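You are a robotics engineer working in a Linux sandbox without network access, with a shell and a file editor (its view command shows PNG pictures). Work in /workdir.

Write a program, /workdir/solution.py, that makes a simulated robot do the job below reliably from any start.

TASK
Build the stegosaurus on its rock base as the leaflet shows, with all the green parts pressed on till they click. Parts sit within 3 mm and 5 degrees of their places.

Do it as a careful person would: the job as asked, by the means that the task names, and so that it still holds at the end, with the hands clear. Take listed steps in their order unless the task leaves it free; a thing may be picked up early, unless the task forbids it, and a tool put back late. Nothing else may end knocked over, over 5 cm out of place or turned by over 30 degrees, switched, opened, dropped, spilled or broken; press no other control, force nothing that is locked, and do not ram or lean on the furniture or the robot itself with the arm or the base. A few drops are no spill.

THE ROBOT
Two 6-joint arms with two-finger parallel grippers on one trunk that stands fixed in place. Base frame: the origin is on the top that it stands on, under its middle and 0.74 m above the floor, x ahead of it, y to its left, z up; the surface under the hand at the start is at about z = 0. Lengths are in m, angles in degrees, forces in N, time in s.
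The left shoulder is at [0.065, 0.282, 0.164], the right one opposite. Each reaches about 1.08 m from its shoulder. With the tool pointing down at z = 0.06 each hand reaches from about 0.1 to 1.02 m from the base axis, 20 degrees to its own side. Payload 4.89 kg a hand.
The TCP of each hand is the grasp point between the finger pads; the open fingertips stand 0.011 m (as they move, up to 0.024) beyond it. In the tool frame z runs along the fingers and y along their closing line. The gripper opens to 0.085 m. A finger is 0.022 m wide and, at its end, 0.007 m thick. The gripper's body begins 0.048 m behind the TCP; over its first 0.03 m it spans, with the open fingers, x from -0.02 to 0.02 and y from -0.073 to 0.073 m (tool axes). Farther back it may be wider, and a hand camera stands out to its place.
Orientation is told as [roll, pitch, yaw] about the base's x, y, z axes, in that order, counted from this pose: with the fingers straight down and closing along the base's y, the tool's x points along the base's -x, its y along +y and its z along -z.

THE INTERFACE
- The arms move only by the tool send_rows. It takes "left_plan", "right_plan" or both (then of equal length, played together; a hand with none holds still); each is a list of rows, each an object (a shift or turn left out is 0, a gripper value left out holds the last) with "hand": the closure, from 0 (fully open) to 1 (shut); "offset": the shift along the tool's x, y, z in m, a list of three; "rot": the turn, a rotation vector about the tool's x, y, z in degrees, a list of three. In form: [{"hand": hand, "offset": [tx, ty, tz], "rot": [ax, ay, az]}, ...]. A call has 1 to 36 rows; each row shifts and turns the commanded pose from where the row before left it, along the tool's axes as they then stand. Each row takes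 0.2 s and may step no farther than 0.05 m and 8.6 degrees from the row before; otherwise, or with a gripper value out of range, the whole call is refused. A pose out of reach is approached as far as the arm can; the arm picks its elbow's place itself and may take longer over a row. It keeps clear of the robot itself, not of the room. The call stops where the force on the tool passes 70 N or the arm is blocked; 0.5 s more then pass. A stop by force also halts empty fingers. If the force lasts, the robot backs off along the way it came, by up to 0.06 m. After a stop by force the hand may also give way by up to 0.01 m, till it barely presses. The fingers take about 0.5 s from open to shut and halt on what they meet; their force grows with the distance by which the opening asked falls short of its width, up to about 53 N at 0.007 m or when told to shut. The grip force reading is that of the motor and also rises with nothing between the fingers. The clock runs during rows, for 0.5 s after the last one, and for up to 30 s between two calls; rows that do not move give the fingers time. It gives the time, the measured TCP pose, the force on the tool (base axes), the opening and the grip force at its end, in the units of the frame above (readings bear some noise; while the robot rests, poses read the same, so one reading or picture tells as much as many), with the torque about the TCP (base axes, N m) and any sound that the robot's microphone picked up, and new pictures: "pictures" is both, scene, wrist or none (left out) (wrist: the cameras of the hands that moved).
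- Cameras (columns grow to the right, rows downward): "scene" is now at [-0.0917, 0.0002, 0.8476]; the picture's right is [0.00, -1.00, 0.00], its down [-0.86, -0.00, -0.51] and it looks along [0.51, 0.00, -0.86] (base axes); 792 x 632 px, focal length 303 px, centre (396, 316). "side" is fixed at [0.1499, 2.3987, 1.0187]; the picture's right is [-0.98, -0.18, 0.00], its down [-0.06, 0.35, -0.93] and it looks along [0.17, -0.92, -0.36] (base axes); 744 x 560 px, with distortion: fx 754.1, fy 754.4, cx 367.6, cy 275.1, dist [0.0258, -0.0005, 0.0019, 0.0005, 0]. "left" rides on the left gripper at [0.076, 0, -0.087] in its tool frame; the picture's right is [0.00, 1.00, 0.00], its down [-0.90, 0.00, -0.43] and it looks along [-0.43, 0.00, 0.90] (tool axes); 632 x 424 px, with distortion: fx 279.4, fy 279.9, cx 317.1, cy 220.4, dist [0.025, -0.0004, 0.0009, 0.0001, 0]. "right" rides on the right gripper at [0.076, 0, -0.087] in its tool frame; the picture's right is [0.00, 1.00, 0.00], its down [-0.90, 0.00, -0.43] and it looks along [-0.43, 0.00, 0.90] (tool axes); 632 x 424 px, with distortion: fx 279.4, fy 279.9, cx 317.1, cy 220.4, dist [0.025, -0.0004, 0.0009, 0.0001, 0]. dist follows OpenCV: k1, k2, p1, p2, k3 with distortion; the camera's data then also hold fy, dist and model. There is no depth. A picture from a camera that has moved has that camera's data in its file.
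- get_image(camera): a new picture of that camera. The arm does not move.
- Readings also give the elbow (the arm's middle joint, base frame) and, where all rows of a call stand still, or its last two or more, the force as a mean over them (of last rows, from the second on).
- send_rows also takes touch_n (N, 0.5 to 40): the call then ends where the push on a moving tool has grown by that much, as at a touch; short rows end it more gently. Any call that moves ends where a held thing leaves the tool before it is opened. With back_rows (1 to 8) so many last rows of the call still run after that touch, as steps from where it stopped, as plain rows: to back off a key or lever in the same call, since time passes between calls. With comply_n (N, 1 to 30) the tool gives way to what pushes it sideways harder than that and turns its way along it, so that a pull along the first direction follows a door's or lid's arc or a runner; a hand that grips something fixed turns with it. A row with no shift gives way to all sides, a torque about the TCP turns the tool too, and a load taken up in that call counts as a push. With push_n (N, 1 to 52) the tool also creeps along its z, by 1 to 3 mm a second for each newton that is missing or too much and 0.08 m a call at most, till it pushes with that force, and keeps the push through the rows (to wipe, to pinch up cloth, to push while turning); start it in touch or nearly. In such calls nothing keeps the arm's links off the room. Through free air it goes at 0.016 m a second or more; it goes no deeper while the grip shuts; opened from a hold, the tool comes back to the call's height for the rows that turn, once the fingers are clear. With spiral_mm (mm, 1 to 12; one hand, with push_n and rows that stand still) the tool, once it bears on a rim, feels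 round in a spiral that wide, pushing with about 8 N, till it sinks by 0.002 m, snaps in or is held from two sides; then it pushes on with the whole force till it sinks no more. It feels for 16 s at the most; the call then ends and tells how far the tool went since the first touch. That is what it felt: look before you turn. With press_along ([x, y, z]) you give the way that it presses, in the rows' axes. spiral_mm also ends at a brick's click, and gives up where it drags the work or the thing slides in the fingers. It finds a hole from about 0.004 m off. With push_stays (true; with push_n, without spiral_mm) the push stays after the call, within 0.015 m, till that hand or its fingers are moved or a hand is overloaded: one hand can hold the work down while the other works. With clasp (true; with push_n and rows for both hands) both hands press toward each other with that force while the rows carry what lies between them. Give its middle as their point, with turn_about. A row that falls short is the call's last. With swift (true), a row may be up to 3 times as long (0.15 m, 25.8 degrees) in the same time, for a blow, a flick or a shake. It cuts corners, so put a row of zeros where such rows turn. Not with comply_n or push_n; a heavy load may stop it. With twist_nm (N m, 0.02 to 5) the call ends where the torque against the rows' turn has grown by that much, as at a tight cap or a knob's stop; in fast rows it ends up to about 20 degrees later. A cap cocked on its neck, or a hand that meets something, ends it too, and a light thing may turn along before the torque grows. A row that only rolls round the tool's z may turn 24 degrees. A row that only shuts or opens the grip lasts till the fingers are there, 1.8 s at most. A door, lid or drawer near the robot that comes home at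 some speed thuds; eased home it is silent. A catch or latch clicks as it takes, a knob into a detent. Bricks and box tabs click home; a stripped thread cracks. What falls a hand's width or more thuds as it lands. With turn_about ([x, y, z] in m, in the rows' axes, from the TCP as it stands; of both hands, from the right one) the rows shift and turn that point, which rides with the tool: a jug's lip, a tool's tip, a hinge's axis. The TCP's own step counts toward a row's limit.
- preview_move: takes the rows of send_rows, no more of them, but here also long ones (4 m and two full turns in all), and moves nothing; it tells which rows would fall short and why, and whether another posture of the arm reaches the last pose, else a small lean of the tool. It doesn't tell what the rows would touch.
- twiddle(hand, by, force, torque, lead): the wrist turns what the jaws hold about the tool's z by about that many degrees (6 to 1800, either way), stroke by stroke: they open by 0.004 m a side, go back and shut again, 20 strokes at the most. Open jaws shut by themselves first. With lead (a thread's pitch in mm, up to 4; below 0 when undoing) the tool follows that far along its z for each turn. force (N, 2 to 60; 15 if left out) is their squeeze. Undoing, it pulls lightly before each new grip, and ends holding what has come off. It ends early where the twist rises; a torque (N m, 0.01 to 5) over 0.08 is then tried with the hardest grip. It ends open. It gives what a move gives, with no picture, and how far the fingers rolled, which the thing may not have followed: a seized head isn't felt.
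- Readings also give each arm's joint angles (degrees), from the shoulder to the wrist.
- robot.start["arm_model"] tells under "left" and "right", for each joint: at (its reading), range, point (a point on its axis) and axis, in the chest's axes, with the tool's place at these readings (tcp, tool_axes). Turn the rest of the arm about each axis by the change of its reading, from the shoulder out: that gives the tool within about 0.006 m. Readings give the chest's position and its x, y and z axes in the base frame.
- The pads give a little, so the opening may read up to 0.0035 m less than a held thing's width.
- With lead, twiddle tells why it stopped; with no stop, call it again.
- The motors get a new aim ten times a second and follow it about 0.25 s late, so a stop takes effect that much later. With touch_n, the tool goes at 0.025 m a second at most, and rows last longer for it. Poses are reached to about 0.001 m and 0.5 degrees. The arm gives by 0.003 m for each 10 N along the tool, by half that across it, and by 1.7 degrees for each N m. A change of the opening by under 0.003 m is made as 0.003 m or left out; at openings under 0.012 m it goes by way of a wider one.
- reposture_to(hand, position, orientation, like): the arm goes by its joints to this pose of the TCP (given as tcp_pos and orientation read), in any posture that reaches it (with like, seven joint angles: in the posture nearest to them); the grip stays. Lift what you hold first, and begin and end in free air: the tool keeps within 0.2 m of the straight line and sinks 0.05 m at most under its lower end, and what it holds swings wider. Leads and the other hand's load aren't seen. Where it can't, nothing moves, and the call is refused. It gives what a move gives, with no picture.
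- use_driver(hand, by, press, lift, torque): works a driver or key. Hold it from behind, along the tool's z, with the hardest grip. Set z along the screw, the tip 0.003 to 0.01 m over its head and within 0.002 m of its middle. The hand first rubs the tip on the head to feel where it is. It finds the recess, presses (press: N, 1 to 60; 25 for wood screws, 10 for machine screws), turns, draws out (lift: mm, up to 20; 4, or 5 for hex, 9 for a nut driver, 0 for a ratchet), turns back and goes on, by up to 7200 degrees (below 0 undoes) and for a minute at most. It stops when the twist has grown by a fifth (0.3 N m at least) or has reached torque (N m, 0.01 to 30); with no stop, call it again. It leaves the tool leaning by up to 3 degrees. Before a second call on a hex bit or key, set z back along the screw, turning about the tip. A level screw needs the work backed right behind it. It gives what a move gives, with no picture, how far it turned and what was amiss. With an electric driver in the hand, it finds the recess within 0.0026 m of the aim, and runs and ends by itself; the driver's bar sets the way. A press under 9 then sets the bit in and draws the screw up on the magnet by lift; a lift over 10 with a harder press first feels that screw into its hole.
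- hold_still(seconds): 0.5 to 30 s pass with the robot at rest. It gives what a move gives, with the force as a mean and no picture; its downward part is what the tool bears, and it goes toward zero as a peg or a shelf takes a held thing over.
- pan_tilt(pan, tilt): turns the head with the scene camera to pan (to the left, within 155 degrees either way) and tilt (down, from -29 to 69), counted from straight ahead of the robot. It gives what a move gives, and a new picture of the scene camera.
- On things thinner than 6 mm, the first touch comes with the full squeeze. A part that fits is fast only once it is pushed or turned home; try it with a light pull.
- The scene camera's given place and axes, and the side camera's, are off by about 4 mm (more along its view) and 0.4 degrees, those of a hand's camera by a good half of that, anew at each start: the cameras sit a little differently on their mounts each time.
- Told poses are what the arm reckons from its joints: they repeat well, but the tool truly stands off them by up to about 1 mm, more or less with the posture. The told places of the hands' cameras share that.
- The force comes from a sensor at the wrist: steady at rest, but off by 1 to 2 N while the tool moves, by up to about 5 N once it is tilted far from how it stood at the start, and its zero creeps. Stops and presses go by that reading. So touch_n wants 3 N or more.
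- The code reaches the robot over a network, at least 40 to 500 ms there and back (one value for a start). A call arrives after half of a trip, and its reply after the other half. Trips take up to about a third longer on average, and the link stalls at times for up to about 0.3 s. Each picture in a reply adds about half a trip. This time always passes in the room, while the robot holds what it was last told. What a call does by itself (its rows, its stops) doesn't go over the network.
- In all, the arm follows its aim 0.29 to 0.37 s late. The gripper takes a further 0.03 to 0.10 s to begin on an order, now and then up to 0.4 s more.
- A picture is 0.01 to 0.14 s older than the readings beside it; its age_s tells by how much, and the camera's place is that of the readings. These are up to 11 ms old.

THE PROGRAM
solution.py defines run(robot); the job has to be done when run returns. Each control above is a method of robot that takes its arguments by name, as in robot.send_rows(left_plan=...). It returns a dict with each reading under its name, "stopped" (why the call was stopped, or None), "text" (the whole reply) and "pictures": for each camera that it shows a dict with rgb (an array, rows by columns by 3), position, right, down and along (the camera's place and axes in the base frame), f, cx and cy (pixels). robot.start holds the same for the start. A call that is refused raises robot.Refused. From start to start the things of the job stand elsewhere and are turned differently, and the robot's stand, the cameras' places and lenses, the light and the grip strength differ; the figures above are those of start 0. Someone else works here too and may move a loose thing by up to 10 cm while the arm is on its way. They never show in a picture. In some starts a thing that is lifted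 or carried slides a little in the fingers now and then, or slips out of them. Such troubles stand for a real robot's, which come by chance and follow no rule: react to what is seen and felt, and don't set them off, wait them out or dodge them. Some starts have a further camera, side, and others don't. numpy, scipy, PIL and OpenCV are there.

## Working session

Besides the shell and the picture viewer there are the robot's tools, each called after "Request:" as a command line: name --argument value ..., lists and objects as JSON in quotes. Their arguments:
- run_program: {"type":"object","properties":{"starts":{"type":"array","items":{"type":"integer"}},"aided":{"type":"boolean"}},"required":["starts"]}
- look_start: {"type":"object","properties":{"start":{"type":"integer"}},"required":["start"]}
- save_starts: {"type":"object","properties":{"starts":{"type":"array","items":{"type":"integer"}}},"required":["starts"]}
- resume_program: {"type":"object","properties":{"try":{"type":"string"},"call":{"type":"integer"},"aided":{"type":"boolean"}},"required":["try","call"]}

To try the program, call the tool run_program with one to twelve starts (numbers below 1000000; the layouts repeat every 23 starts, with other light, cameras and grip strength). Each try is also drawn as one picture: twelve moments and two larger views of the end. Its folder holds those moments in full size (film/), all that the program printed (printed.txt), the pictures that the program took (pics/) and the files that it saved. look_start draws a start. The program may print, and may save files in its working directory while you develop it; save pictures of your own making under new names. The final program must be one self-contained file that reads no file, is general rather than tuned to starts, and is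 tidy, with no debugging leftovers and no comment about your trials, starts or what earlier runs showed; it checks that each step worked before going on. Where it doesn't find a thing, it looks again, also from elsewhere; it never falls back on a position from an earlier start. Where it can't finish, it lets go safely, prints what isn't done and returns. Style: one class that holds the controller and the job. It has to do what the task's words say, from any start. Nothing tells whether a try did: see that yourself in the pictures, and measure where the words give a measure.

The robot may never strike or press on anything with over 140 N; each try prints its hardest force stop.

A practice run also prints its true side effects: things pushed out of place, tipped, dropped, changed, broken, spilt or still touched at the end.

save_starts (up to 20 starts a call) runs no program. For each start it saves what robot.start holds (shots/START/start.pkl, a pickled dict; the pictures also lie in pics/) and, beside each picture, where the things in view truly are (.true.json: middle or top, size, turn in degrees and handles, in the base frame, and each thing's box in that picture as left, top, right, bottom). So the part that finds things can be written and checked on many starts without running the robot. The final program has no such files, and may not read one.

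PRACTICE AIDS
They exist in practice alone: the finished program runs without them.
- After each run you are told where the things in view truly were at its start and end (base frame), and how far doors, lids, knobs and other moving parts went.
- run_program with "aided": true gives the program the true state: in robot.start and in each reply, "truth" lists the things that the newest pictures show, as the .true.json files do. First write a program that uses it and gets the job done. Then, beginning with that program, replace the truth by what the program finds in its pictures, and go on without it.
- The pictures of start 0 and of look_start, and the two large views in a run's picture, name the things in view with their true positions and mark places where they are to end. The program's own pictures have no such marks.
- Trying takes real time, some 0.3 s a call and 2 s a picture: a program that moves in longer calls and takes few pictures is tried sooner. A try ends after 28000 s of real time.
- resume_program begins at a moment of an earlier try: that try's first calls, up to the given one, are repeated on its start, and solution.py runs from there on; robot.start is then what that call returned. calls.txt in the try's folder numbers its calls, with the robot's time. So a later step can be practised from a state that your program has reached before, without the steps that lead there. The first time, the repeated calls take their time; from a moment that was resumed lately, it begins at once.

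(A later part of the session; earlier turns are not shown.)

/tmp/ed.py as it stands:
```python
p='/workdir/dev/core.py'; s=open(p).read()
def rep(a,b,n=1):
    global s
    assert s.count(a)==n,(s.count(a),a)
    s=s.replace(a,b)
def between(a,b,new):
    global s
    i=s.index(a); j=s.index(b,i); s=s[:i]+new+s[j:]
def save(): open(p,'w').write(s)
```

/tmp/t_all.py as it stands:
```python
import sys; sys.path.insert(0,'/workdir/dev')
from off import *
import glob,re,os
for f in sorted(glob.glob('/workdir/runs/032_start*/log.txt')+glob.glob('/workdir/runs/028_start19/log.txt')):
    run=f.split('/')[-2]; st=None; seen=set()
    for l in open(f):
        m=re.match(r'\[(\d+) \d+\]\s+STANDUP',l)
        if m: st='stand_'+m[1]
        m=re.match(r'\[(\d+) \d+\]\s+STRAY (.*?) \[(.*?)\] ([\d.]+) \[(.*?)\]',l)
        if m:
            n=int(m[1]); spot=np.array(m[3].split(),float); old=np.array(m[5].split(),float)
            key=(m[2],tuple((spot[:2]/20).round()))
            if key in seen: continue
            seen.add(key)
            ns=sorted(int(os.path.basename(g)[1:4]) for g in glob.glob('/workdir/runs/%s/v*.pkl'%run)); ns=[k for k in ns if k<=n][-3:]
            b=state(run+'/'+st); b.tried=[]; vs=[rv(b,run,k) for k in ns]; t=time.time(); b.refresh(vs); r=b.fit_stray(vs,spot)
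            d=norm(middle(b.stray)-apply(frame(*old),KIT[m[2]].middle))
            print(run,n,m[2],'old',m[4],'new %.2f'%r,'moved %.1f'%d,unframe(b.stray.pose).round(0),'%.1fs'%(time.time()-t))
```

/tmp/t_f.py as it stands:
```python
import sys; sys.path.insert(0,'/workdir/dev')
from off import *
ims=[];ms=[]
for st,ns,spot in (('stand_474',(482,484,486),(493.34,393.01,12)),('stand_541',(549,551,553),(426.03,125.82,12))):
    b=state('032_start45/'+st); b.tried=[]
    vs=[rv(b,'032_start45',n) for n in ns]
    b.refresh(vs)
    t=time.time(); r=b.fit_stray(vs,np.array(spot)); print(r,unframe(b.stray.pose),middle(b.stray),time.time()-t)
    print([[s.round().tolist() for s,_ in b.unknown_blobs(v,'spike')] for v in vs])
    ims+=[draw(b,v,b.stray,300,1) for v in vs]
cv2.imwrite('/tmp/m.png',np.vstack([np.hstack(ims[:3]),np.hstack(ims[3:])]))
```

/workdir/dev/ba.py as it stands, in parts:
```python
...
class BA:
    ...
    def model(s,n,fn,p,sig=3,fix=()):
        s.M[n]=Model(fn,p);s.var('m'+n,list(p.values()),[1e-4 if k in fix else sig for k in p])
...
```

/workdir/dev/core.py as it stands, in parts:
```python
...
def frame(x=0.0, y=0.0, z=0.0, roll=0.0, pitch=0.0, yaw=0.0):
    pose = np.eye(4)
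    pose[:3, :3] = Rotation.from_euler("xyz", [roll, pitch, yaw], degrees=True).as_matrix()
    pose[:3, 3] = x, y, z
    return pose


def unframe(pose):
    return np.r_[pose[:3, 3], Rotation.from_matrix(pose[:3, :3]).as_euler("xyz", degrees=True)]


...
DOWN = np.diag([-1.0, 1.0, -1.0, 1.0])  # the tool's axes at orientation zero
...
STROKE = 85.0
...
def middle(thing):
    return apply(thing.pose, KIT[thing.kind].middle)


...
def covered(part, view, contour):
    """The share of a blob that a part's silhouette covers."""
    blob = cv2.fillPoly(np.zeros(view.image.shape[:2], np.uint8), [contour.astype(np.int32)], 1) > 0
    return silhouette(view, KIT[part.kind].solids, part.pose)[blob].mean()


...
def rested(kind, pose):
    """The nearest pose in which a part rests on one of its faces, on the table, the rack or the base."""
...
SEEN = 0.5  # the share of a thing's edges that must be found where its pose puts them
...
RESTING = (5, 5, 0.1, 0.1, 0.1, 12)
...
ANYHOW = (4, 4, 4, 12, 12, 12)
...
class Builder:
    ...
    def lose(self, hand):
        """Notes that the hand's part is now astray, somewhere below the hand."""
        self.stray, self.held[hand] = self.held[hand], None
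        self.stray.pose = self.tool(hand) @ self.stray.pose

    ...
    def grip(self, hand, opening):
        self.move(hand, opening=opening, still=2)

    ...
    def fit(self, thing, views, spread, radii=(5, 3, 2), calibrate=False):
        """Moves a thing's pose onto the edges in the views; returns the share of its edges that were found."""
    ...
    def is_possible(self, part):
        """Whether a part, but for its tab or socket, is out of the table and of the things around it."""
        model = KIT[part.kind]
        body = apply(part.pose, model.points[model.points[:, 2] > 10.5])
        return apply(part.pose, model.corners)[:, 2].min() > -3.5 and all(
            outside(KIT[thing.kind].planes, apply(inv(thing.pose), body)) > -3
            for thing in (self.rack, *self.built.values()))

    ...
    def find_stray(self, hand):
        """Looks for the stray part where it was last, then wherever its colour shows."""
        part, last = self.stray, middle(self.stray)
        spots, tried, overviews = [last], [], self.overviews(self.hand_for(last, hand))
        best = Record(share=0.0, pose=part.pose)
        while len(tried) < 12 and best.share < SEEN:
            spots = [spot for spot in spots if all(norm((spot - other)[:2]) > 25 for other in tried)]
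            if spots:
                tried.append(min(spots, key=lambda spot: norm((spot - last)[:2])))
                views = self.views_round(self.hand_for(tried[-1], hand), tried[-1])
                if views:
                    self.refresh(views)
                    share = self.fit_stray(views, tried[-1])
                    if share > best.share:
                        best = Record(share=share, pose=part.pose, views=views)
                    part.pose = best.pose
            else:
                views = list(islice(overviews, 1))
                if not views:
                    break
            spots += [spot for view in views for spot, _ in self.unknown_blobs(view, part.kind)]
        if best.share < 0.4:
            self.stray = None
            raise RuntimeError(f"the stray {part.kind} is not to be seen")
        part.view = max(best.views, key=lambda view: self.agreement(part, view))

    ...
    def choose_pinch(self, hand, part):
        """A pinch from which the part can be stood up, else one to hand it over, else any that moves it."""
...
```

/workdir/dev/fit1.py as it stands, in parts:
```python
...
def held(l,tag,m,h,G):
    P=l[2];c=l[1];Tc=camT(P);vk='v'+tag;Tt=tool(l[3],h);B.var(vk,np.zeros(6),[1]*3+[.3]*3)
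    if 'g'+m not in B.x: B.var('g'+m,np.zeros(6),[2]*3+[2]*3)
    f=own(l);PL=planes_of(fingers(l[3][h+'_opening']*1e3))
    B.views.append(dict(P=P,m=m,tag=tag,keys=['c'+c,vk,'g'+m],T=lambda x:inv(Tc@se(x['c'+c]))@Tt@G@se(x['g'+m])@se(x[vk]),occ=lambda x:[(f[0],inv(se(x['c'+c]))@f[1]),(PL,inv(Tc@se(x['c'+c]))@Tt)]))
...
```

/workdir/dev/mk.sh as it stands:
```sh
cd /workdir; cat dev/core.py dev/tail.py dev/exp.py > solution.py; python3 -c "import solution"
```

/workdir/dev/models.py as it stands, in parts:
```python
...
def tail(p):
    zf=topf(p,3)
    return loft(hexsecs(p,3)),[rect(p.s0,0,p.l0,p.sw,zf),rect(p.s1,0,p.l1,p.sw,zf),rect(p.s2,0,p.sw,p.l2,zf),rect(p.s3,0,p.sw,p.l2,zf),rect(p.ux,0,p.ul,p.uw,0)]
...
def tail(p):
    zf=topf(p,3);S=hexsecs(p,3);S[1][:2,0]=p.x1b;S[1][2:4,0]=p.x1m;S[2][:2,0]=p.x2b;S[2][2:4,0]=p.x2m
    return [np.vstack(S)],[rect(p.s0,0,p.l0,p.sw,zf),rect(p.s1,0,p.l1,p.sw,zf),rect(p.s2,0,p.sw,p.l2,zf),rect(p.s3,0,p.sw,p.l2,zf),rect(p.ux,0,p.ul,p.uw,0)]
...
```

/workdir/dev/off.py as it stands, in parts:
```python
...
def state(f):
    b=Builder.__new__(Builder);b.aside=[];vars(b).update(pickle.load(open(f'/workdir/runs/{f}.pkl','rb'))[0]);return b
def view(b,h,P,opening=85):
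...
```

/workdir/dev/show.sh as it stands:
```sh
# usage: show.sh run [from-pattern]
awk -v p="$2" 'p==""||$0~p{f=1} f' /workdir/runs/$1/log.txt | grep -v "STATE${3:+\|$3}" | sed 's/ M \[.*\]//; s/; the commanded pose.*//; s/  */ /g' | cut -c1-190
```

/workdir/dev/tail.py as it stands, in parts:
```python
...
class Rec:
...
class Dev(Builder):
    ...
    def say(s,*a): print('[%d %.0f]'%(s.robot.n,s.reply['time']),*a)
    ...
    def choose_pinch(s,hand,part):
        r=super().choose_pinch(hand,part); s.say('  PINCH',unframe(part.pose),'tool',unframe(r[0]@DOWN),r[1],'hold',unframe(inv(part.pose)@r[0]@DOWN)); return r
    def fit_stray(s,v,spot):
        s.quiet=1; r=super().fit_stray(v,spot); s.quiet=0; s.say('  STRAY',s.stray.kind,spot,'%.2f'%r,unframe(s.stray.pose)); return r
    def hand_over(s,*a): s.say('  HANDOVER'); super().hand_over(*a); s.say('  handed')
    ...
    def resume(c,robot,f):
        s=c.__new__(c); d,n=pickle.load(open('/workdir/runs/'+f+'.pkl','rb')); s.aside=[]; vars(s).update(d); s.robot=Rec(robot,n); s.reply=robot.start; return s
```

View /tmp/m.png

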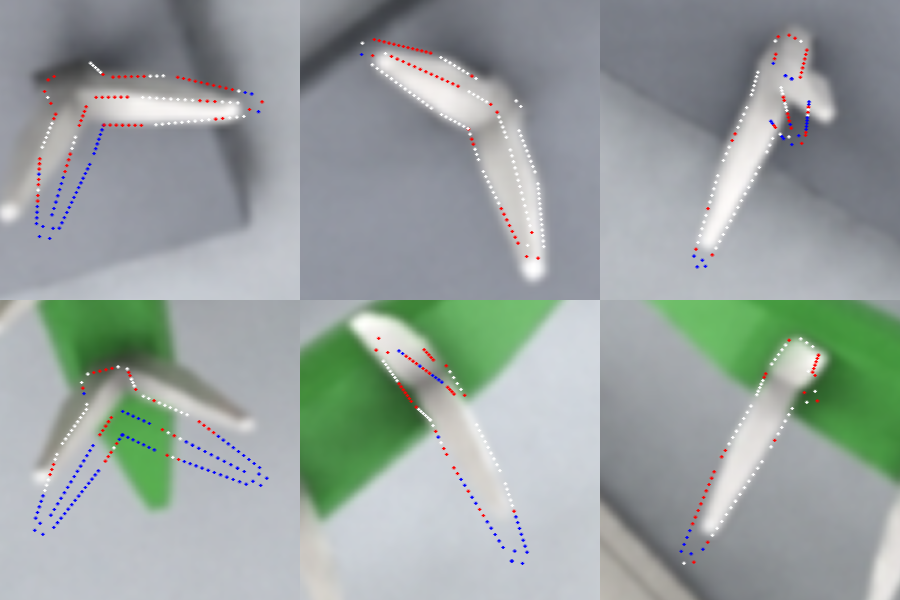

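```bash
cd /workdir; cat > /tmp/edit4.py <<'E'
exec(open('/tmp/ed.py').read())
between('''        best = Record(merit=0.0, share=0.0, pose=part.pose)''','''    def find_stray(self''','''        best = Record(merit=0.0, share=0.0, pose=part.pose)

        def improve(poses, spread, bonus=0.0):
            for part.pose in poses:
                share = self.fit(part, views, spread, (6, 4, 2))
                merit = share + bonus + 0.5 * np.mean([covered(part, *sighting) for sighting in sightings] or 0)
                if merit > best.merit and self.is_possible(part):
                    best.merit, best.share, best.pose = merit, share, part.pose

        improve(guesses, ANYHOW)
        pivot = frame(*model.middle)
        for jitter in np.random.default_rng(0).normal(0, (5, 5, 5, 12, 12, 12), (120, 6)):
            if 0.25 < best.share < 0.75:
                improve([best.pose @ pivot @ frame(*jitter) @ inv(pivot)], ANYHOW)
        improve([rested(part.kind, pose) for pose in [best.pose] + guesses], RESTING, 0.06)
        part.pose = best.pose
        return best.share

''')
save()
E
python3 /tmp/edit4.py; python3 /tmp/t_f.py; python3 /tmp/t_all.py | awk '{for(i=1;i<=NF;i++) if($i=="old"){o=$(i+1);n=$(i+3)}; if (n>0.25 && n<0.8 || o>0.3 && o<0.7) print}'
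```

```text
0.8690761085705913 [512.21 399.89   8.39  18.38   1.31 -71.42] [506.9  397.69  25.66] 4.351383209228516
[[[496.0, 405.0, 10.0]], [[660.0, 254.0, 10.0], [521.0, 391.0, 10.0]], [[490.0, 385.0, 10.0]]]
0.3372236959623866 [407.44 147.38  95.16 -42.07   6.44 110.08] [395.47 144.62 108.58] 5.336378574371338
[[[665.0, 274.0, 10.0], [395.0, 153.0, 93.0]], [[668.0, 159.0, 10.0], [496.0, -190.0, 10.0], [663.0, 307.0, 10.0], [401.0, 128.0, 10.0]], [[345.0, 117.0, 10.0]]]
028_start19 65 plaque old 0.76 new 0.76 moved 0.0 [508. -50.  16.  90.   0.  58.] 2.1s
032_start30 586 yellow plate old 0.71 new 0.73 moved 0.1 [433. 127.  24.  92.   1. 168.] 5.3s
032_start33 186 belly old 0.78 new 0.78 moved 0.0 [ 521. -315.   -0.   -0.    0.  116.] 3.9s
032_start43 87 plaque old 0.27 new 0.62 moved 10.3 [ 577. -116.    2.  -52.   -0.   64.] 5.2s
032_start43 93 plaque old 0.36 new 0.71 moved 26.4 [ 562. -104.   16.  129.    0.   64.] 5.2s
032_start45 480 spike old 0.47 new 0.74 moved 10.7 [512. 400.   9.  18.   3. -73.] 5.1s
032_start45 486 spike old 0.51 new 0.87 moved 3.7 [512. 400.   8.  18.   1. -71.] 4.7s
032_start45 506 spike old 0.74 new 0.74 moved 0.0 [591.  90.   0.   0.   0. 180.] 5.6s
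032_start45 547 spike old 0.35 new 0.19 moved 18.6 [374. 132. 112. 165. -49.  72.] 2.5s
032_start45 553 spike old 0.40 new 0.34 moved 5.4 [407. 147.  95. -42.   6. 110.] 5.4s
032_start45 559 spike old 0.41 new 0.70 moved 11.8 [398. 144.  80.   2.   1. 107.] 5.5s
032_start45 589 spike old 0.30 new 0.46 moved 13.5 [400. 147.  80.  -9. -15. 147.] 3.6s
032_start45 595 spike old 0.48 new 0.82 moved 9.8 [398. 144.  81.  -0.  -0. 107.] 3.4s
032_start45 601 spike old 0.27 new 0.41 moved 12.3 [404. 141.  82.  -6.  11. 110.] 3.7s
032_start45 607 spike old 0.31 new 0.66 moved 13.3 [398. 145.  79.  -1.   0. 107.] 3.8s
032_start45 619 spike old 0.30 new 0.78 moved 13.7 [398. 145.  80.   0.  -1. 107.] 3.1s
032_start45 681 spike old 0.35 new 0.35 moved 13.5 [663. 270.  25.  75. -53.  59.] 5.7s
032_start45 693 spike old 0.31 new 0.41 moved 15.8 [ 703.  202.   53. -170.   40.   97.] 5.3s
```

View /tmp/m.png

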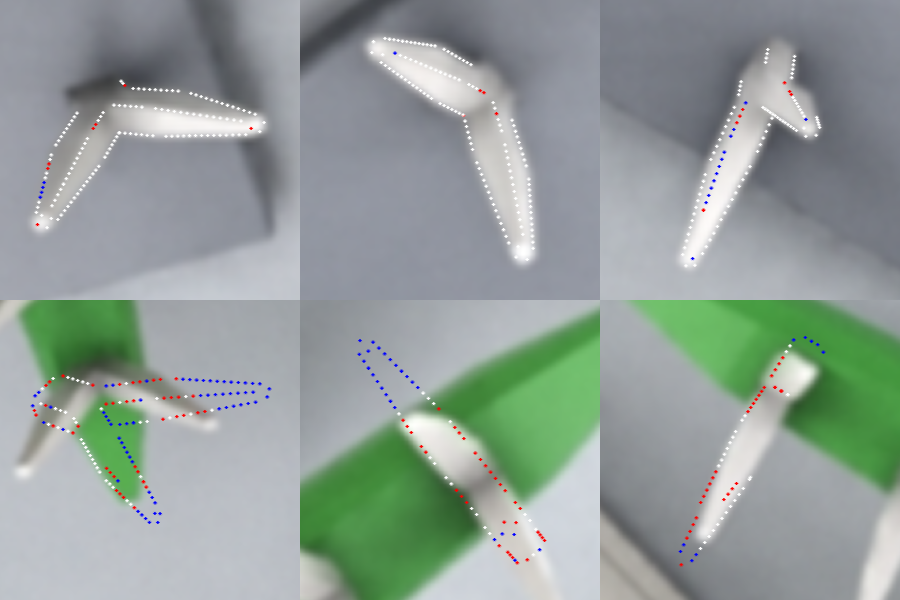

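```bash
cd /workdir; cat > /tmp/edit5.py <<'E'
exec(open('/tmp/ed.py').read())
rep("while len(tried) < 12 and best.share < SEEN:","while len(tried) < 12 and best.share < 0.6:")
rep("        if best.share < 0.4:\n            self.stray = None","        if best.share < SEEN:\n            self.stray = None")
save()
E
python3 /tmp/edit5.py
cat > dev/exp_rec.py <<'E'
import builtins
_log=open('log.txt','w')
def print(*a):
    builtins.print(*a,file=_log,flush=True)
    if not str(a[0]).startswith('['): builtins.print(*a)
class Drop(Dev):
    """opens the fingers somewhere along a carry"""
    left=None; chance=.4; last=None
    def pick_up(s,h,*a):
        s.left=None; super().pick_up(h,*a)
        again=s.last==len(s.built)
        if s.rng.random()<(.15 if again else s.chance): s.left=s.rng.uniform(20,480); s.last=len(s.built)
    def send(s,hand,rows,**o):
        p=s.held[hand]
        if p is not None and s.left is not None and not (set(o)-{'pictures'}):
            for k,r in enumerate(rows):
                s.left-=1000*norm(r.get('offset',[0]))
                if s.left<0:
                    s.left=None
                    rows=[dict(x) for x in rows[:k+3]]; rows[max(0,k-1)]['hand']=1-(p.width+8)/STROKE
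                    s.held[hand]=None; super().send(hand,rows); s.held[hand]=p; s.lose(hand)
                    s.say('DROP',p.kind,middle(p)); s.grip(hand,p.width+9)
                    raise RuntimeError('forced drop')
        return super().send(hand,rows,**o)
    def attach(s,st):
        try: super().attach(st)
        finally: s.left=None
def run(robot):
    t=time.time(); b=Drop(Rec(robot)); k=int(robot.start['left_tcp_pos'][0]*1e4+robot.start['pictures']['left']['rgb'].sum()%1000); b.rng=np.random.default_rng(k)
    b.run(); print('real %.0f s'%(time.time()-t))
E
python3 - <<'E'
p='/workdir/dev/tail.py'; s=open(p).read()
s=s.replace("""r=super().choose_pinch(hand,part); s.say('  PINCH',unframe(part.pose),'tool',unframe(r[0]@DOWN),r[1],'hold',unframe(inv(part.pose)@r[0]@DOWN)); return r""",
"""r=super().choose_pinch(hand,part); s.say('  PINCH',hand,unframe(part.pose),*(['tool',unframe(r[1]@DOWN),r[2],'hold',unframe(inv(part.pose)@r[1]@DOWN)] if r else ['NONE'])); return r""")
s=s.replace("""s.say('  STRAY',s.stray.kind,spot,'%.2f'%r,unframe(s.stray.pose)); return r""",
"""s.say('  STRAY',s.stray.kind,spot,'%.2f'%r,unframe(s.stray.pose),v[0].hand,'mid',middle(s.stray)); return r""")
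s=s.replace("s.aside=[]; vars(s).update(d)","s.aside=[]; s.tried=[]; vars(s).update(d)")
open(p,'w').write(s)
p='/workdir/dev/off.py'; s=open(p).read()
s=s.replace("b.aside=[];vars","b.aside=[];b.tried=[];vars"); open(p,'w').write(s)
E
sed -n '/def find_stray/,/def is_clear/p' dev/core.py; cp dev/exp_rec.py dev/exp.py; sh dev/mk.sh; rm -f log.txt; awk 'length>120' dev/core.py; python3 -m pyflakes dev/core.py 2>&1 | head
```

```text
    def find_stray(self, hand):
        """Looks for the stray part where it was last, then wherever its colour shows."""
        part, last = self.stray, middle(self.stray)
        spots, tried, overviews = [last], [], self.overviews(self.hand_for(last, hand))
        best = Record(share=0.0, pose=part.pose)
        while len(tried) < 12 and best.share < 0.6:
            spots = [spot for spot in spots if all(norm((spot - other)[:2]) > 25 for other in tried)]
            if spots:
                tried.append(min(spots, key=lambda spot: norm((spot - last)[:2])))
                views = self.views_round(self.hand_for(tried[-1], hand), tried[-1])
                if views:
                    self.refresh(views)
                    share = self.fit_stray(views, tried[-1])
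                    if share > best.share:
                        best = Record(share=share, pose=part.pose, views=views)
                    part.pose = best.pose
            else:
                views = list(islice(overviews, 1))
                if not views:
                    break
            spots += [spot for view in views for spot, _ in self.unknown_blobs(view, part.kind)]
        if best.share < SEEN:
            self.stray = None
            raise RuntimeError(f"the stray {part.kind} is not to be seen")
        part.view = max(best.views, key=lambda view: self.agreement(part, view))

    def is_clear(self, model, pose, gap, *more):
python3.13: No module named pyflakes
```

Request:
run_program --starts '[30,41,43,45]' --aided true

```text
start 30: the program ran to its end; ended at 1820 s after 1055 calls; force stops 0; side effects: none; picture: runs/033_start30/film.png
truly, at the start (base frame, m): rock base middle [0.501, -0.064, 0.011], turned 71.0 degrees; model belly middle [0.544, -0.383, 0.016], turned 89.0 degrees; red back plate middle [0.554, 0.318, 0.03], turned 113.0 degrees; orange back plate middle [0.539, 0.202, 0.026], turned 113.0 degrees; orange back plate middle [0.479, 0.34, 0.026], turned 113.0 degrees; yellow back plate middle [0.574, 0.272, 0.023], turned 113.0 degrees; pink back plate middle [0.499, 0.294, 0.02], turned 113.0 degrees; yellow back plate middle [0.519, 0.248, 0.023], turned 113.0 degrees; pink back plate middle [0.534, 0.364, 0.02], turned 113.0 degrees; tail spike middle [0.459, 0.386, 0.024], turned 113.0 degrees; tail spike middle [0.514, 0.41, 0.024], turned 113.0 degrees; title plaque middle [0.594, 0.226, 0.018], turned 113.0 degrees; thin leg middle [0.655, -0.136, 0.022], turned 81.0 degrees; thin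 leg middle [0.64, -0.25, 0.022], turned 99.0 degrees; thick leg middle [0.629, -0.321, 0.022], turned 98.0 degrees; thick leg middle [0.616, -0.423, 0.022], turned 117.0 degrees
truly, at the end (base frame, m): rock base middle [0.459, 0.073, 0.011], turned -90.0 degrees; model belly middle [0.548, -0.392, 0.016], turned 88.0 degrees; red back plate middle [0.557, 0.319, 0.03], turned 114.0 degrees; orange back plate middle [0.543, 0.203, 0.026], turned 114.0 degrees; orange back plate middle [0.482, 0.34, 0.026], turned 114.0 degrees; yellow back plate middle [0.577, 0.273, 0.023], turned 114.0 degrees; pink back plate middle [0.502, 0.294, 0.02], turned 114.0 degrees; yellow back plate middle [0.523, 0.249, 0.023], turned 114.0 degrees; pink back plate middle [0.537, 0.364, 0.02], turned 114.0 degrees; tail spike middle [0.462, 0.386, 0.024], turned 114.0 degrees; tail spike middle [0.517, 0.41, 0.024], turned 114.0 degrees; title plaque middle [0.415, 0.074, 0.019], turned 90.0 degrees; thin leg middle [0.474, 0.119, 0.036], turned 90.0 degrees; thin leg middle [0.447, 0.119, 0.036], turned -90.0 degrees; thick leg middle [0.442, 0.029, 0.036], turned 90.0 degrees; thick leg middle [0.597, -0.079, 0.01], turned -10.0 degrees
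plaque, attempt 1: the plaque slipped out of the fingers
plaque, attempt 2: the plaque slipped out of the fingers
second front leg, attempt 1: forced drop
first hind leg, attempt 1: forced drop
second hind leg, attempt 1: forced drop
second hind leg, attempt 2: forced drop
second hind leg, attempt 3: the base is not to be seen
second hind leg, attempt 4: the base is not to be seen
second hind leg, attempt 5: forced drop
second hind leg, attempt 6: the base is not to be seen
second hind leg, attempt 7: the base is not to be seen
second hind leg, attempt 8: the thick leg slipped out of the fingers
second hind leg, attempt 9: the base is not to be seen
second hind leg, attempt 10: the base is not to be seen
second hind leg, attempt 11: the base is not to be seen
second hind leg, attempt 12: the base is not to be seen
Stopped: no attempt worked for the second hind leg
Not fitted: second hind leg, belly, back, neck, tail, head, front orange plate, red plate, hind orange plate, pink neck plate, yellow neck plate, yellow tail plate, pink tail plate, inner spike, outer spike
real 1681 s

start 41: the program ran to its end; ended at 2665 s after 1582 calls; force stops 0; side effects: sg medium1 on the floor; sg small5 on the floor; picture: runs/033_start41/film.png
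truly, at the start (base frame, m): rock base middle [0.477, -0.041, 0.011], turned 107.0 degrees; model belly middle [0.53, -0.381, 0.016], turned 100.0 degrees; red back plate middle [0.547, 0.268, 0.03], turned 91.0 degrees; orange back plate middle [0.489, 0.168, 0.026], turned 91.0 degrees; orange back plate middle [0.487, 0.318, 0.026], turned 91.0 degrees; yellow back plate middle [0.548, 0.218, 0.023], turned 91.0 degrees; pink back plate middle [0.487, 0.268, 0.02], turned 91.0 degrees; yellow back plate middle [0.488, 0.218, 0.023], turned 91.0 degrees; pink back plate middle [0.547, 0.318, 0.02], turned 91.0 degrees; tail spike middle [0.486, 0.368, 0.024], turned 91.0 degrees; tail spike middle [0.546, 0.368, 0.024], turned 91.0 degrees; title plaque middle [0.549, 0.168, 0.018], turned 91.0 degrees; thin leg middle [0.547, -0.198, 0.022], turned 77.0 degrees; thin leg middle [0.597, -0.41, 0.022], turned 91.0 degrees; thick leg middle [0.542, -0.256, 0.022], turned 81.0 degrees; thick leg middle [0.631, -0.471, 0.022], turned 102.0 degrees
truly, at the end (base frame, m): rock base middle [0.432, -0.087, 0.011], turned 112.0 degrees; model belly middle [0.431, -0.088, 0.066], turned 111.0 degrees; red back plate middle [0.431, -0.088, 0.125], turned 111.0 degrees; orange back plate middle [1.684, 0.767, -0.737], turned -11.0 degrees; orange back plate middle [0.445, -0.124, 0.118], turned 111.0 degrees; yellow back plate middle [0.573, 0.225, 0.003], turned -7.0 degrees; pink back plate middle [0.467, 0.096, 0.015], turned -27.0 degrees; yellow back plate middle [1.544, 0.376, -0.737], turned -33.0 degrees; pink back plate middle [0.411, 0.044, 0.003], turned 128.0 degrees; tail spike middle [0.426, 0.256, 0.026], turned 105.0 degrees; tail spike middle [0.413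, 0.025, 0.008], turned -57.0 degrees; title plaque middle [0.474, -0.071, 0.019], turned 112.0 degrees; thin leg middle [0.46, -0.125, 0.036], turned 112.0 degrees; thin leg middle [0.435, -0.135, 0.036], turned -68.0 degrees; thick leg middle [0.396, -0.054, 0.036], turned 112.0 degrees; thick leg middle [0.432, -0.04, 0.036], turned 112.0 degrees
plaque, attempt 1: forced drop
plaque, attempt 2: the plaque slipped out of the fingers
plaque, attempt 3: forced drop
second front leg, attempt 1: forced drop
belly, attempt 1: forced drop
tail, attempt 1: forced drop
head, attempt 1: forced drop
front orange plate, attempt 1: stopped in row 5 (left hand): the held thing left the tool; the commanded pose is now the measured one
red plate, attempt 1: forced drop
hind orange plate, attempt 1: forced drop
hind orange plate, attempt 2: the stray orange plate is not to be seen
hind orange plate, attempt 3: no orange plate is to be seen in the rack
hind orange plate, attempt 4: the stray orange plate is not to be seen
hind orange plate, attempt 5: no orange plate is to be seen in the rack
hind orange plate, attempt 6: the stray orange plate is not to be seen
hind orange plate, attempt 7: no orange plate is to be seen in the rack
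hind orange plate, attempt 8: the stray orange plate is not to be seen
hind orange plate, attempt 9: no orange plate is to be seen in the rack
hind orange plate, attempt 10: the stray orange plate is not to be seen
hind orange plate, attempt 11: no orange plate is to be seen in the rack
hind orange plate, attempt 12: the stray orange plate is not to be seen
Stopped: no attempt worked for the hind orange plate
Not fitted: hind orange plate, pink neck plate, yellow neck plate, yellow tail plate, pink tail plate, inner spike, outer spike
real 2495 s

start 43: the program ran to its end; ended at 2723 s after 1511 calls; force stops 0; side effects: stegosaurus leaflet is still touched; picture: runs/033_start43/film.png
truly, at the start (base frame, m): rock base middle [0.513, -0.071, 0.011], turned 57.0 degrees; model belly middle [0.53, -0.339, 0.016], turned 78.0 degrees; red back plate middle [0.627, 0.236, 0.03], turned 101.0 degrees; orange back plate middle [0.586, 0.126, 0.026], turned 101.0 degrees; orange back plate middle [0.559, 0.274, 0.026], turned 101.0 degrees; yellow back plate middle [0.636, 0.186, 0.023], turned 101.0 degrees; pink back plate middle [0.568, 0.225, 0.02], turned 101.0 degrees; yellow back plate middle [0.577, 0.175, 0.023], turned 101.0 degrees; pink back plate middle [0.618, 0.285, 0.02], turned 101.0 degrees; tail spike middle [0.55, 0.323, 0.024], turned 101.0 degrees; tail spike middle [0.609, 0.334, 0.024], turned 101.0 degrees; title plaque middle [0.645, 0.137, 0.018], turned 101.0 degrees; thin leg middle [0.625, -0.243, 0.022], turned 109.0 degrees; thin leg middle [0.658, -0.361, 0.022], turned 107.0 degrees; thick leg middle [0.636, -0.297, 0.022], turned 85.0 degrees; thick leg middle [0.642, -0.464, 0.022], turned 112.0 degrees
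truly, at the end (base frame, m): rock base middle [0.419, -0.074, 0.011], turned 64.0 degrees; model belly middle [0.417, -0.074, 0.066], turned 64.0 degrees; red back plate middle [0.439, 0.181, 0.025], turned -91.0 degrees; orange back plate middle [0.559, 0.274, 0.026], turned 101.0 degrees; yellow back plate middle [0.637, 0.186, 0.023], turned 101.0 degrees; pink back plate middle [0.568, 0.225, 0.02], turned 101.0 degrees; yellow back plate middle [0.578, 0.175, 0.023], turned 101.0 degrees; pink back plate middle [0.618, 0.288, 0.022], turned 101.0 degrees; tail spike middle [0.55, 0.323, 0.024], turned 101.0 degrees; tail spike middle [0.609, 0.334, 0.024], turned 101.0 degrees; title plaque middle [0.458, -0.094, 0.019], turned 65.0 degrees; thin leg middle [0.409, -0.121, 0.036], turned 63.0 degrees; thick leg middle [0.453, -0.042, 0.036], turned 64.0 degrees; thick leg middle [0.419, -0.026, 0.036], turned 64.0 degrees; model back middle [0.417, -0.074, 0.093], turned -116.0 degrees; model tail middle [0.476, 0.047, 0.088], turned 64.0 degrees
plaque, attempt 1: the plaque slipped out of the fingers
plaque, attempt 2: forced drop
belly, attempt 1: forced drop
back, attempt 1: forced drop
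back, attempt 2: the fingers did not get hold of the back
back, attempt 3: the back slipped out of the fingers
back, attempt 4: the fingers did not get hold of the back
back, attempt 5: the fingers did not get hold of the back
back, attempt 6: the fingers did not get hold of the back
back, attempt 7: the fingers did not get hold of the back
back, attempt 8: forced drop
neck, attempt 1: forced drop
neck, attempt 2: the neck slipped out of the fingers
head, attempt 1: the head slipped out of the fingers
head, attempt 2: forced drop
head, attempt 3: the fingers did not get hold of the head
head, attempt 4: forced drop
head, attempt 5: forced drop
front orange plate, attempt 1: the orange plate slipped out of the fingers
front orange plate, attempt 2: the orange plate slipped out of the fingers
red plate, attempt 1: forced drop
red plate, attempt 2: a place is out of the right hand's reach
red plate, attempt 3: a place is out of the right hand's reach
red plate, attempt 4: a place is out of the right hand's reach
red plate, attempt 5: a place is out of the right hand's reach
red plate, attempt 6: the right hand fell short
red plate, attempt 7: the right hand fell short
red plate, attempt 8: the right hand fell short
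red plate, attempt 9: the right hand fell short
red plate, attempt 10: the right hand fell short
red plate, attempt 11: the right hand fell short
red plate, attempt 12: the right hand fell short
Stopped: no attempt worked for the red plate
Stopped: the right hand fell short
Not fitted: red plate, hind orange plate, pink neck plate, yellow neck plate, yellow tail plate, pink tail plate, inner spike, outer spike
real 2488 s

start 45: the program ran to its end; ended at 2098 s after 1070 calls; force stops 0; side effects: none; picture: runs/033_start45/film.png
truly, at the start (base frame, m): rock base middle [0.452, -0.021, 0.011], turned 108.0 degrees; model belly middle [0.516, -0.27, 0.016], turned 97.0 degrees; red back plate middle [0.6, 0.323, 0.03], turned 108.0 degrees; orange back plate middle [0.574, 0.209, 0.026], turned 108.0 degrees; orange back plate middle [0.527, 0.352, 0.026], turned 108.0 degrees; yellow back plate middle [0.615, 0.275, 0.023], turned 108.0 degrees; pink back plate middle [0.543, 0.304, 0.02], turned 108.0 degrees; yellow back plate middle [0.558, 0.257, 0.023], turned 108.0 degrees; pink back plate middle [0.584, 0.37, 0.02], turned 108.0 degrees; tail spike middle [0.511, 0.399, 0.024], turned 108.0 degrees; tail spike middle [0.568, 0.418, 0.024], turned 108.0 degrees; title plaque middle [0.631, 0.228, 0.018], turned 108.0 degrees; thin leg middle [0.634, -0.245, 0.022], turned 103.0 degrees; thin leg middle [0.641, -0.359, 0.022], turned 57.0 degrees; thick leg middle [0.587, -0.303, 0.022], turned 99.0 degrees; thick leg middle [0.541, -0.443, 0.022], turned 78.0 degrees
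truly, at the end (base frame, m): rock base middle [0.453, -0.021, 0.011], turned 108.0 degrees; model belly middle [0.451, -0.022, 0.066], turned 108.0 degrees; red back plate middle [0.451, -0.022, 0.125], turned 108.0 degrees; orange back plate middle [0.439, 0.014, 0.118], turned 108.0 degrees; orange back plate middle [0.463, -0.058, 0.118], turned 109.0 degrees; yellow back plate middle [0.424, 0.06, 0.106], turned 109.0 degrees; pink back plate middle [0.487, -0.127, 0.099], turned 108.0 degrees; yellow back plate middle [0.478, -0.101, 0.105], turned 108.0 degrees; pink back plate middle [0.414, 0.089, 0.101], turned 109.0 degrees; tail spike middle [0.405, 0.117, 0.101], turned 108.0 degrees; tail spike middle [0.396, 0.144, 0.099], turned 108.0 degrees; title plaque middle [0.495, -0.008, 0.019], turned 108.0 degrees; thin leg middle [0.478, -0.061, 0.036], turned 108.0 degrees; thin leg middle [0.452, -0.069, 0.036], turned 108.0 degrees; thick leg middle [0.419, 0.015, 0.036], turned 108.0 degrees; thick leg middle [0.456, 0.026, 0.036], turned 108.0 degrees
first front leg, attempt 1: forced drop
first front leg, attempt 2: forced drop
second front leg, attempt 1: forced drop
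second front leg, attempt 2: stopped in row 15 (left hand): the arm was blocked (upper arm on something outside); the commanded pose is now the measured one
first hind leg, attempt 1: forced drop
belly, attempt 1: forced drop
neck, attempt 1: forced drop
head, attempt 1: forced drop
head, attempt 2: forced drop
front orange plate, attempt 1: forced drop
yellow neck plate, attempt 1: forced drop
The stegosaurus is built.
real 2536 s
```

```bash
cd /workdir; sh dev/show.sh 033_start30 "===== second hind leg" "agree\|stock" | head -64
```

```text
[375 706] ===== second hind leg
[378 709] grasp (0, 48) gap 14.9
[379 712] fit thick leg 0.84 [ 615.56 -423.28 0.23 0.31 0.04 117.57] d [-0.02 0.17 0.12 0.21 0.06 -0.1 ] 
[382 716] closed right w 34 open 33.5 off [-0.46 0.34 -0.17 0.3 0. 0.07]
[385 720] DROP thick leg [ 598.84 -343.88 93.83]
second hind leg, attempt 1: forced drop
[392 727] STANDUP
[399 739] best base 0.96 [496.01 -60.09 -0.78 -0.15 0.34 72.37] d [ 0.18 1.09 0.15 -0.01 0.02 -0.78]
[399 739] best rack 0.00 [528.44 307.07 -0.04 -0.01 0.09 114.29] d [ 0. 0. 0. -0. 0. -0.]
[399 739] STRAY thick leg [ 598.84 -343.88 93.83] 0.14 [ 598.06 -343.44 72.42 0.93 -0.81 112.4 ] right mid [ 598.5 -343.59 93.92]
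[406 755] best base 0.00 [496.01 -60.09 -0.78 -0.15 0.34 72.37] d [-0. 0. 0. 0. 0. -0.]
[406 755] best rack 0.00 [528.44 307.07 -0.04 -0.01 0.09 114.29] d [ 0. 0. 0. -0. 0. -0.]
[406 755] STRAY thick leg [ 608.9 -423.12 10. ] 0.83 [ 612.82 -419.38 -0.05 -0.04 -0.01 -64.71] right mid [ 612.83 -419.37 21.45]
[407 755] grasp (0, 48) gap 13.6
[408 755] grasp (0, 48) gap 13.6
[410 762] fit thick leg 0.84 [ 612.77 -419.47 0.22 0.2 0.11 115.36] d [-0.07 0.08 0.27 0.2 0.11 0.07] 
[413 766] closed right w 34 open 33.5 off [-0.47 0.34 0.52 0. -0.1 -0.04]
[418 773] DROP thick leg [531.2 -23.2 92.22]
second hind leg, attempt 2: forced drop
[425 781] STANDUP
[432 793] best base 0.72 [496.53 -60.6 -0.6 0.03 0.19 72.61] d [-0.33 -0.65 0.18 0.18 -0.15 0.24]
[432 793] best rack 0.88 [529.27 307.43 0.04 -0.02 0.08 113.87] d [-0.01 -0.91 0.07 -0. -0.01 -0.42]
[432 793] STRAY thick leg [531.2 -23.2 92.22] 0.83 [528.29 -23.47 14.14 0. -0. 72.64] right mid [528.29 -23.47 35.64]
[433 793] grasp (0, 48) gap 6.4
[434 793] grasp (0, 48) gap 6.4
[436 800] fit thick leg 0.79 [528.31 -23.42 14.31 -0.03 -0.02 72.62] d [ 0.05 -0. 0.17 -0.03 -0.02 -0.02] 
[439 805] closed right w 34 open 33.5 off [-0.4 -0.27 -0.99 -0.4 -0.3 0.02]
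[445 812] fit thick leg held 0.82 [ 0.84 -0.07 45.13 -179.17 -0.29 89.77] d [-0.04 0.22 0.16 0.56 -0.09 0.2 ] 
[445 812] best base 0.14 [497.29 -63.98 1.11 -0. 0.44 72.82] d [-3. -1.73 1.69 -0.04 0.25 0.21]
[447 815] best base 0.28 [ 583.85 -218.93 -6.94 0.04 0.2 15.49] d [ 4. -0.03 -6.94 0.04 0.2 -0.51]
[447 815] best base 0.34 [ 587.85 -220.61 -11.98 0.08 0.3 17.4 ] d [ 3.43 -2.69 -5.02 0.03 0.1 1.91]
[449 820] best base 0.27 [ 467.81 -127.04 2.31 0.13 -0.03 -176.92] d [ 2.19 2.04 2.31 0.13 -0.03 3.08]
[449 820] best base 0.34 [ 468.87 -128.51 7.22 0.24 0.01 -177. ] d [-0.98 1.54 4.91 0.11 0.05 -0.08]
[451 825] best base 0.36 [ 500.9 -203.17 1.96 -0.07 0.03 -127.02] d [ 1.95 2.66 1.96 -0.07 0.03 0.98]
[451 825] best base 0.36 [ 500.89 -203.6 2.72 -0.12 0.06 -127.04] d [ 0.34 0.25 0.76 -0.04 0.04 -0.02]
[453 829] best base 0.05 [ 622.07 -13.12 -1.21 -0.01 -0.13 -123.11] d [ 2.71 -0.66 -1.21 -0.01 -0.13 -179.11]
[453 829] best base 0.11 [ 617.26 -1.23 0.37 0.01 -0.07 -122.35] d [ -7.33 -10.52 1.59 0.03 0.06 0.76]
[455 834] best base 0.12 [ 615.36 -126.19 -8.47 0.06 0.13 -4.27] d [ -0.44 1.16 -8.47 0.06 0.13 179.73]
[455 834] best base 0.14 [ 622.63 -129.5 -21.3 0.14 0.31 -3.34] d [ 7.53 -2.78 -12.82 0.07 0.18 0.93]
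[457 839] best base 0.40 [ 624.91 -144.11 -2.69 0.15 0.34 91.14] d [ 0.9 0.06 -2.69 0.15 0.34 -0.86]
[457 839] best base 0.40 [ 627.91 -140.71 -11.54 0.26 0.78 90.99] d [ 3.39 -3.09 -8.83 0.12 0.44 -0.15]
second hind leg, attempt 3: the base is not to be seen
[461 846] SETDOWN right
[465 852] TEXT right stopped in row 9 (right hand): the force on the tool changed by as much as was asked
[466 854] push right 1 [-109.35 27.48 -3.1 0.13 -0.21 17.1 ] F [0.2, 1.5, -3.3] open 35.1
[468 857] set [ 469.31 -120.08 10.87 0.13 -0.21 89.93]
[470 860] SLIDE [258. 3. 0. 0. 0. 92.] [275.08 -56.44 0. 0. 0. 92. ]
[490 892] STANDUP
[499 907] best base 0.10 [ 628.26 -148.24 -11.92 0.34 0.89 91.14] d [-7.53 -0.23 -0.48 0.07 0.11 0.15]
[499 907] best rack 0.00 [529.27 307.43 0.04 -0.02 0.08 113.87] d [-0. -0. -0. -0. 0. 0.]
[499 907] STRAY thick leg [ 469.36 -120.16 32.37] 0.79 [ 472.58 -120.08 14.11 -0.05 -0.03 -71.25] right mid [ 472.6 -120.07 35.61]
[500 907] grasp (0, 48) gap 51.5
[501 907] grasp (0, 48) gap 51.5
[503 915] fit thick leg 0.83 [ 472.44 -120.11 14.32 0.24 0.09 108.77] d [0.02 0.14 0.21 0.24 0.09 0.02] 
[506 920] closed right w 34 open 34.0 off [ 0.28 0.15 -0.18 0. 0. -0.33]
[512 927] fit thick leg held 0.83 [ -0.51 0.53 44.17 179.43 0.86 90.51] d [ 0.71 -0.32 0.32 -0.81 -0.95 -0.17] 
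[512 927] best base 0.13 [ 629.86 -140.34 -11.36 0.29 0.89 90.62] d [ 0.33 -1.96 0.2 0.03 0.11 -0.37]
[514 930] best base 0.24 [ 612.14 -223.75 0.29 0. -0.03 -149.06] d [-0.13 4.32 0.29 0. -0.03 2.94]
[514 930] best base 0.29 [ 618.96 -222.12 0.94 0.01 -0.01 -149.92] d [-6.68 2.11 0.66 0.01 0.02 -0.86]
[516 935] best base 0.15 [ 629.06 -194.7 0.82 0.04 0.01 -46.09] d [ 4.57 -2.85 0.82 0.04 0.01 -178.09]
[516 935] best base 0.15 [ 629.03 -194.79 0.98 0.07 0.03 -46.09] d [ 0.04 -0.09 0.16 0.03 0.01 0. ]
[518 940] best base 0.16 [643.65 55.15 2.52 0.02 0.01 4.27] d [ -4. -4.88 2.52 0.02 0.01 -179.73]
[518 940] best base 0.16 [641.96 54.1 4.27 0.05 0.02 4.3 ] d [-1.76 -0.92 1.75 0.03 0.02 0.02]
second hind leg, attempt 4: the base is not to be seen
```

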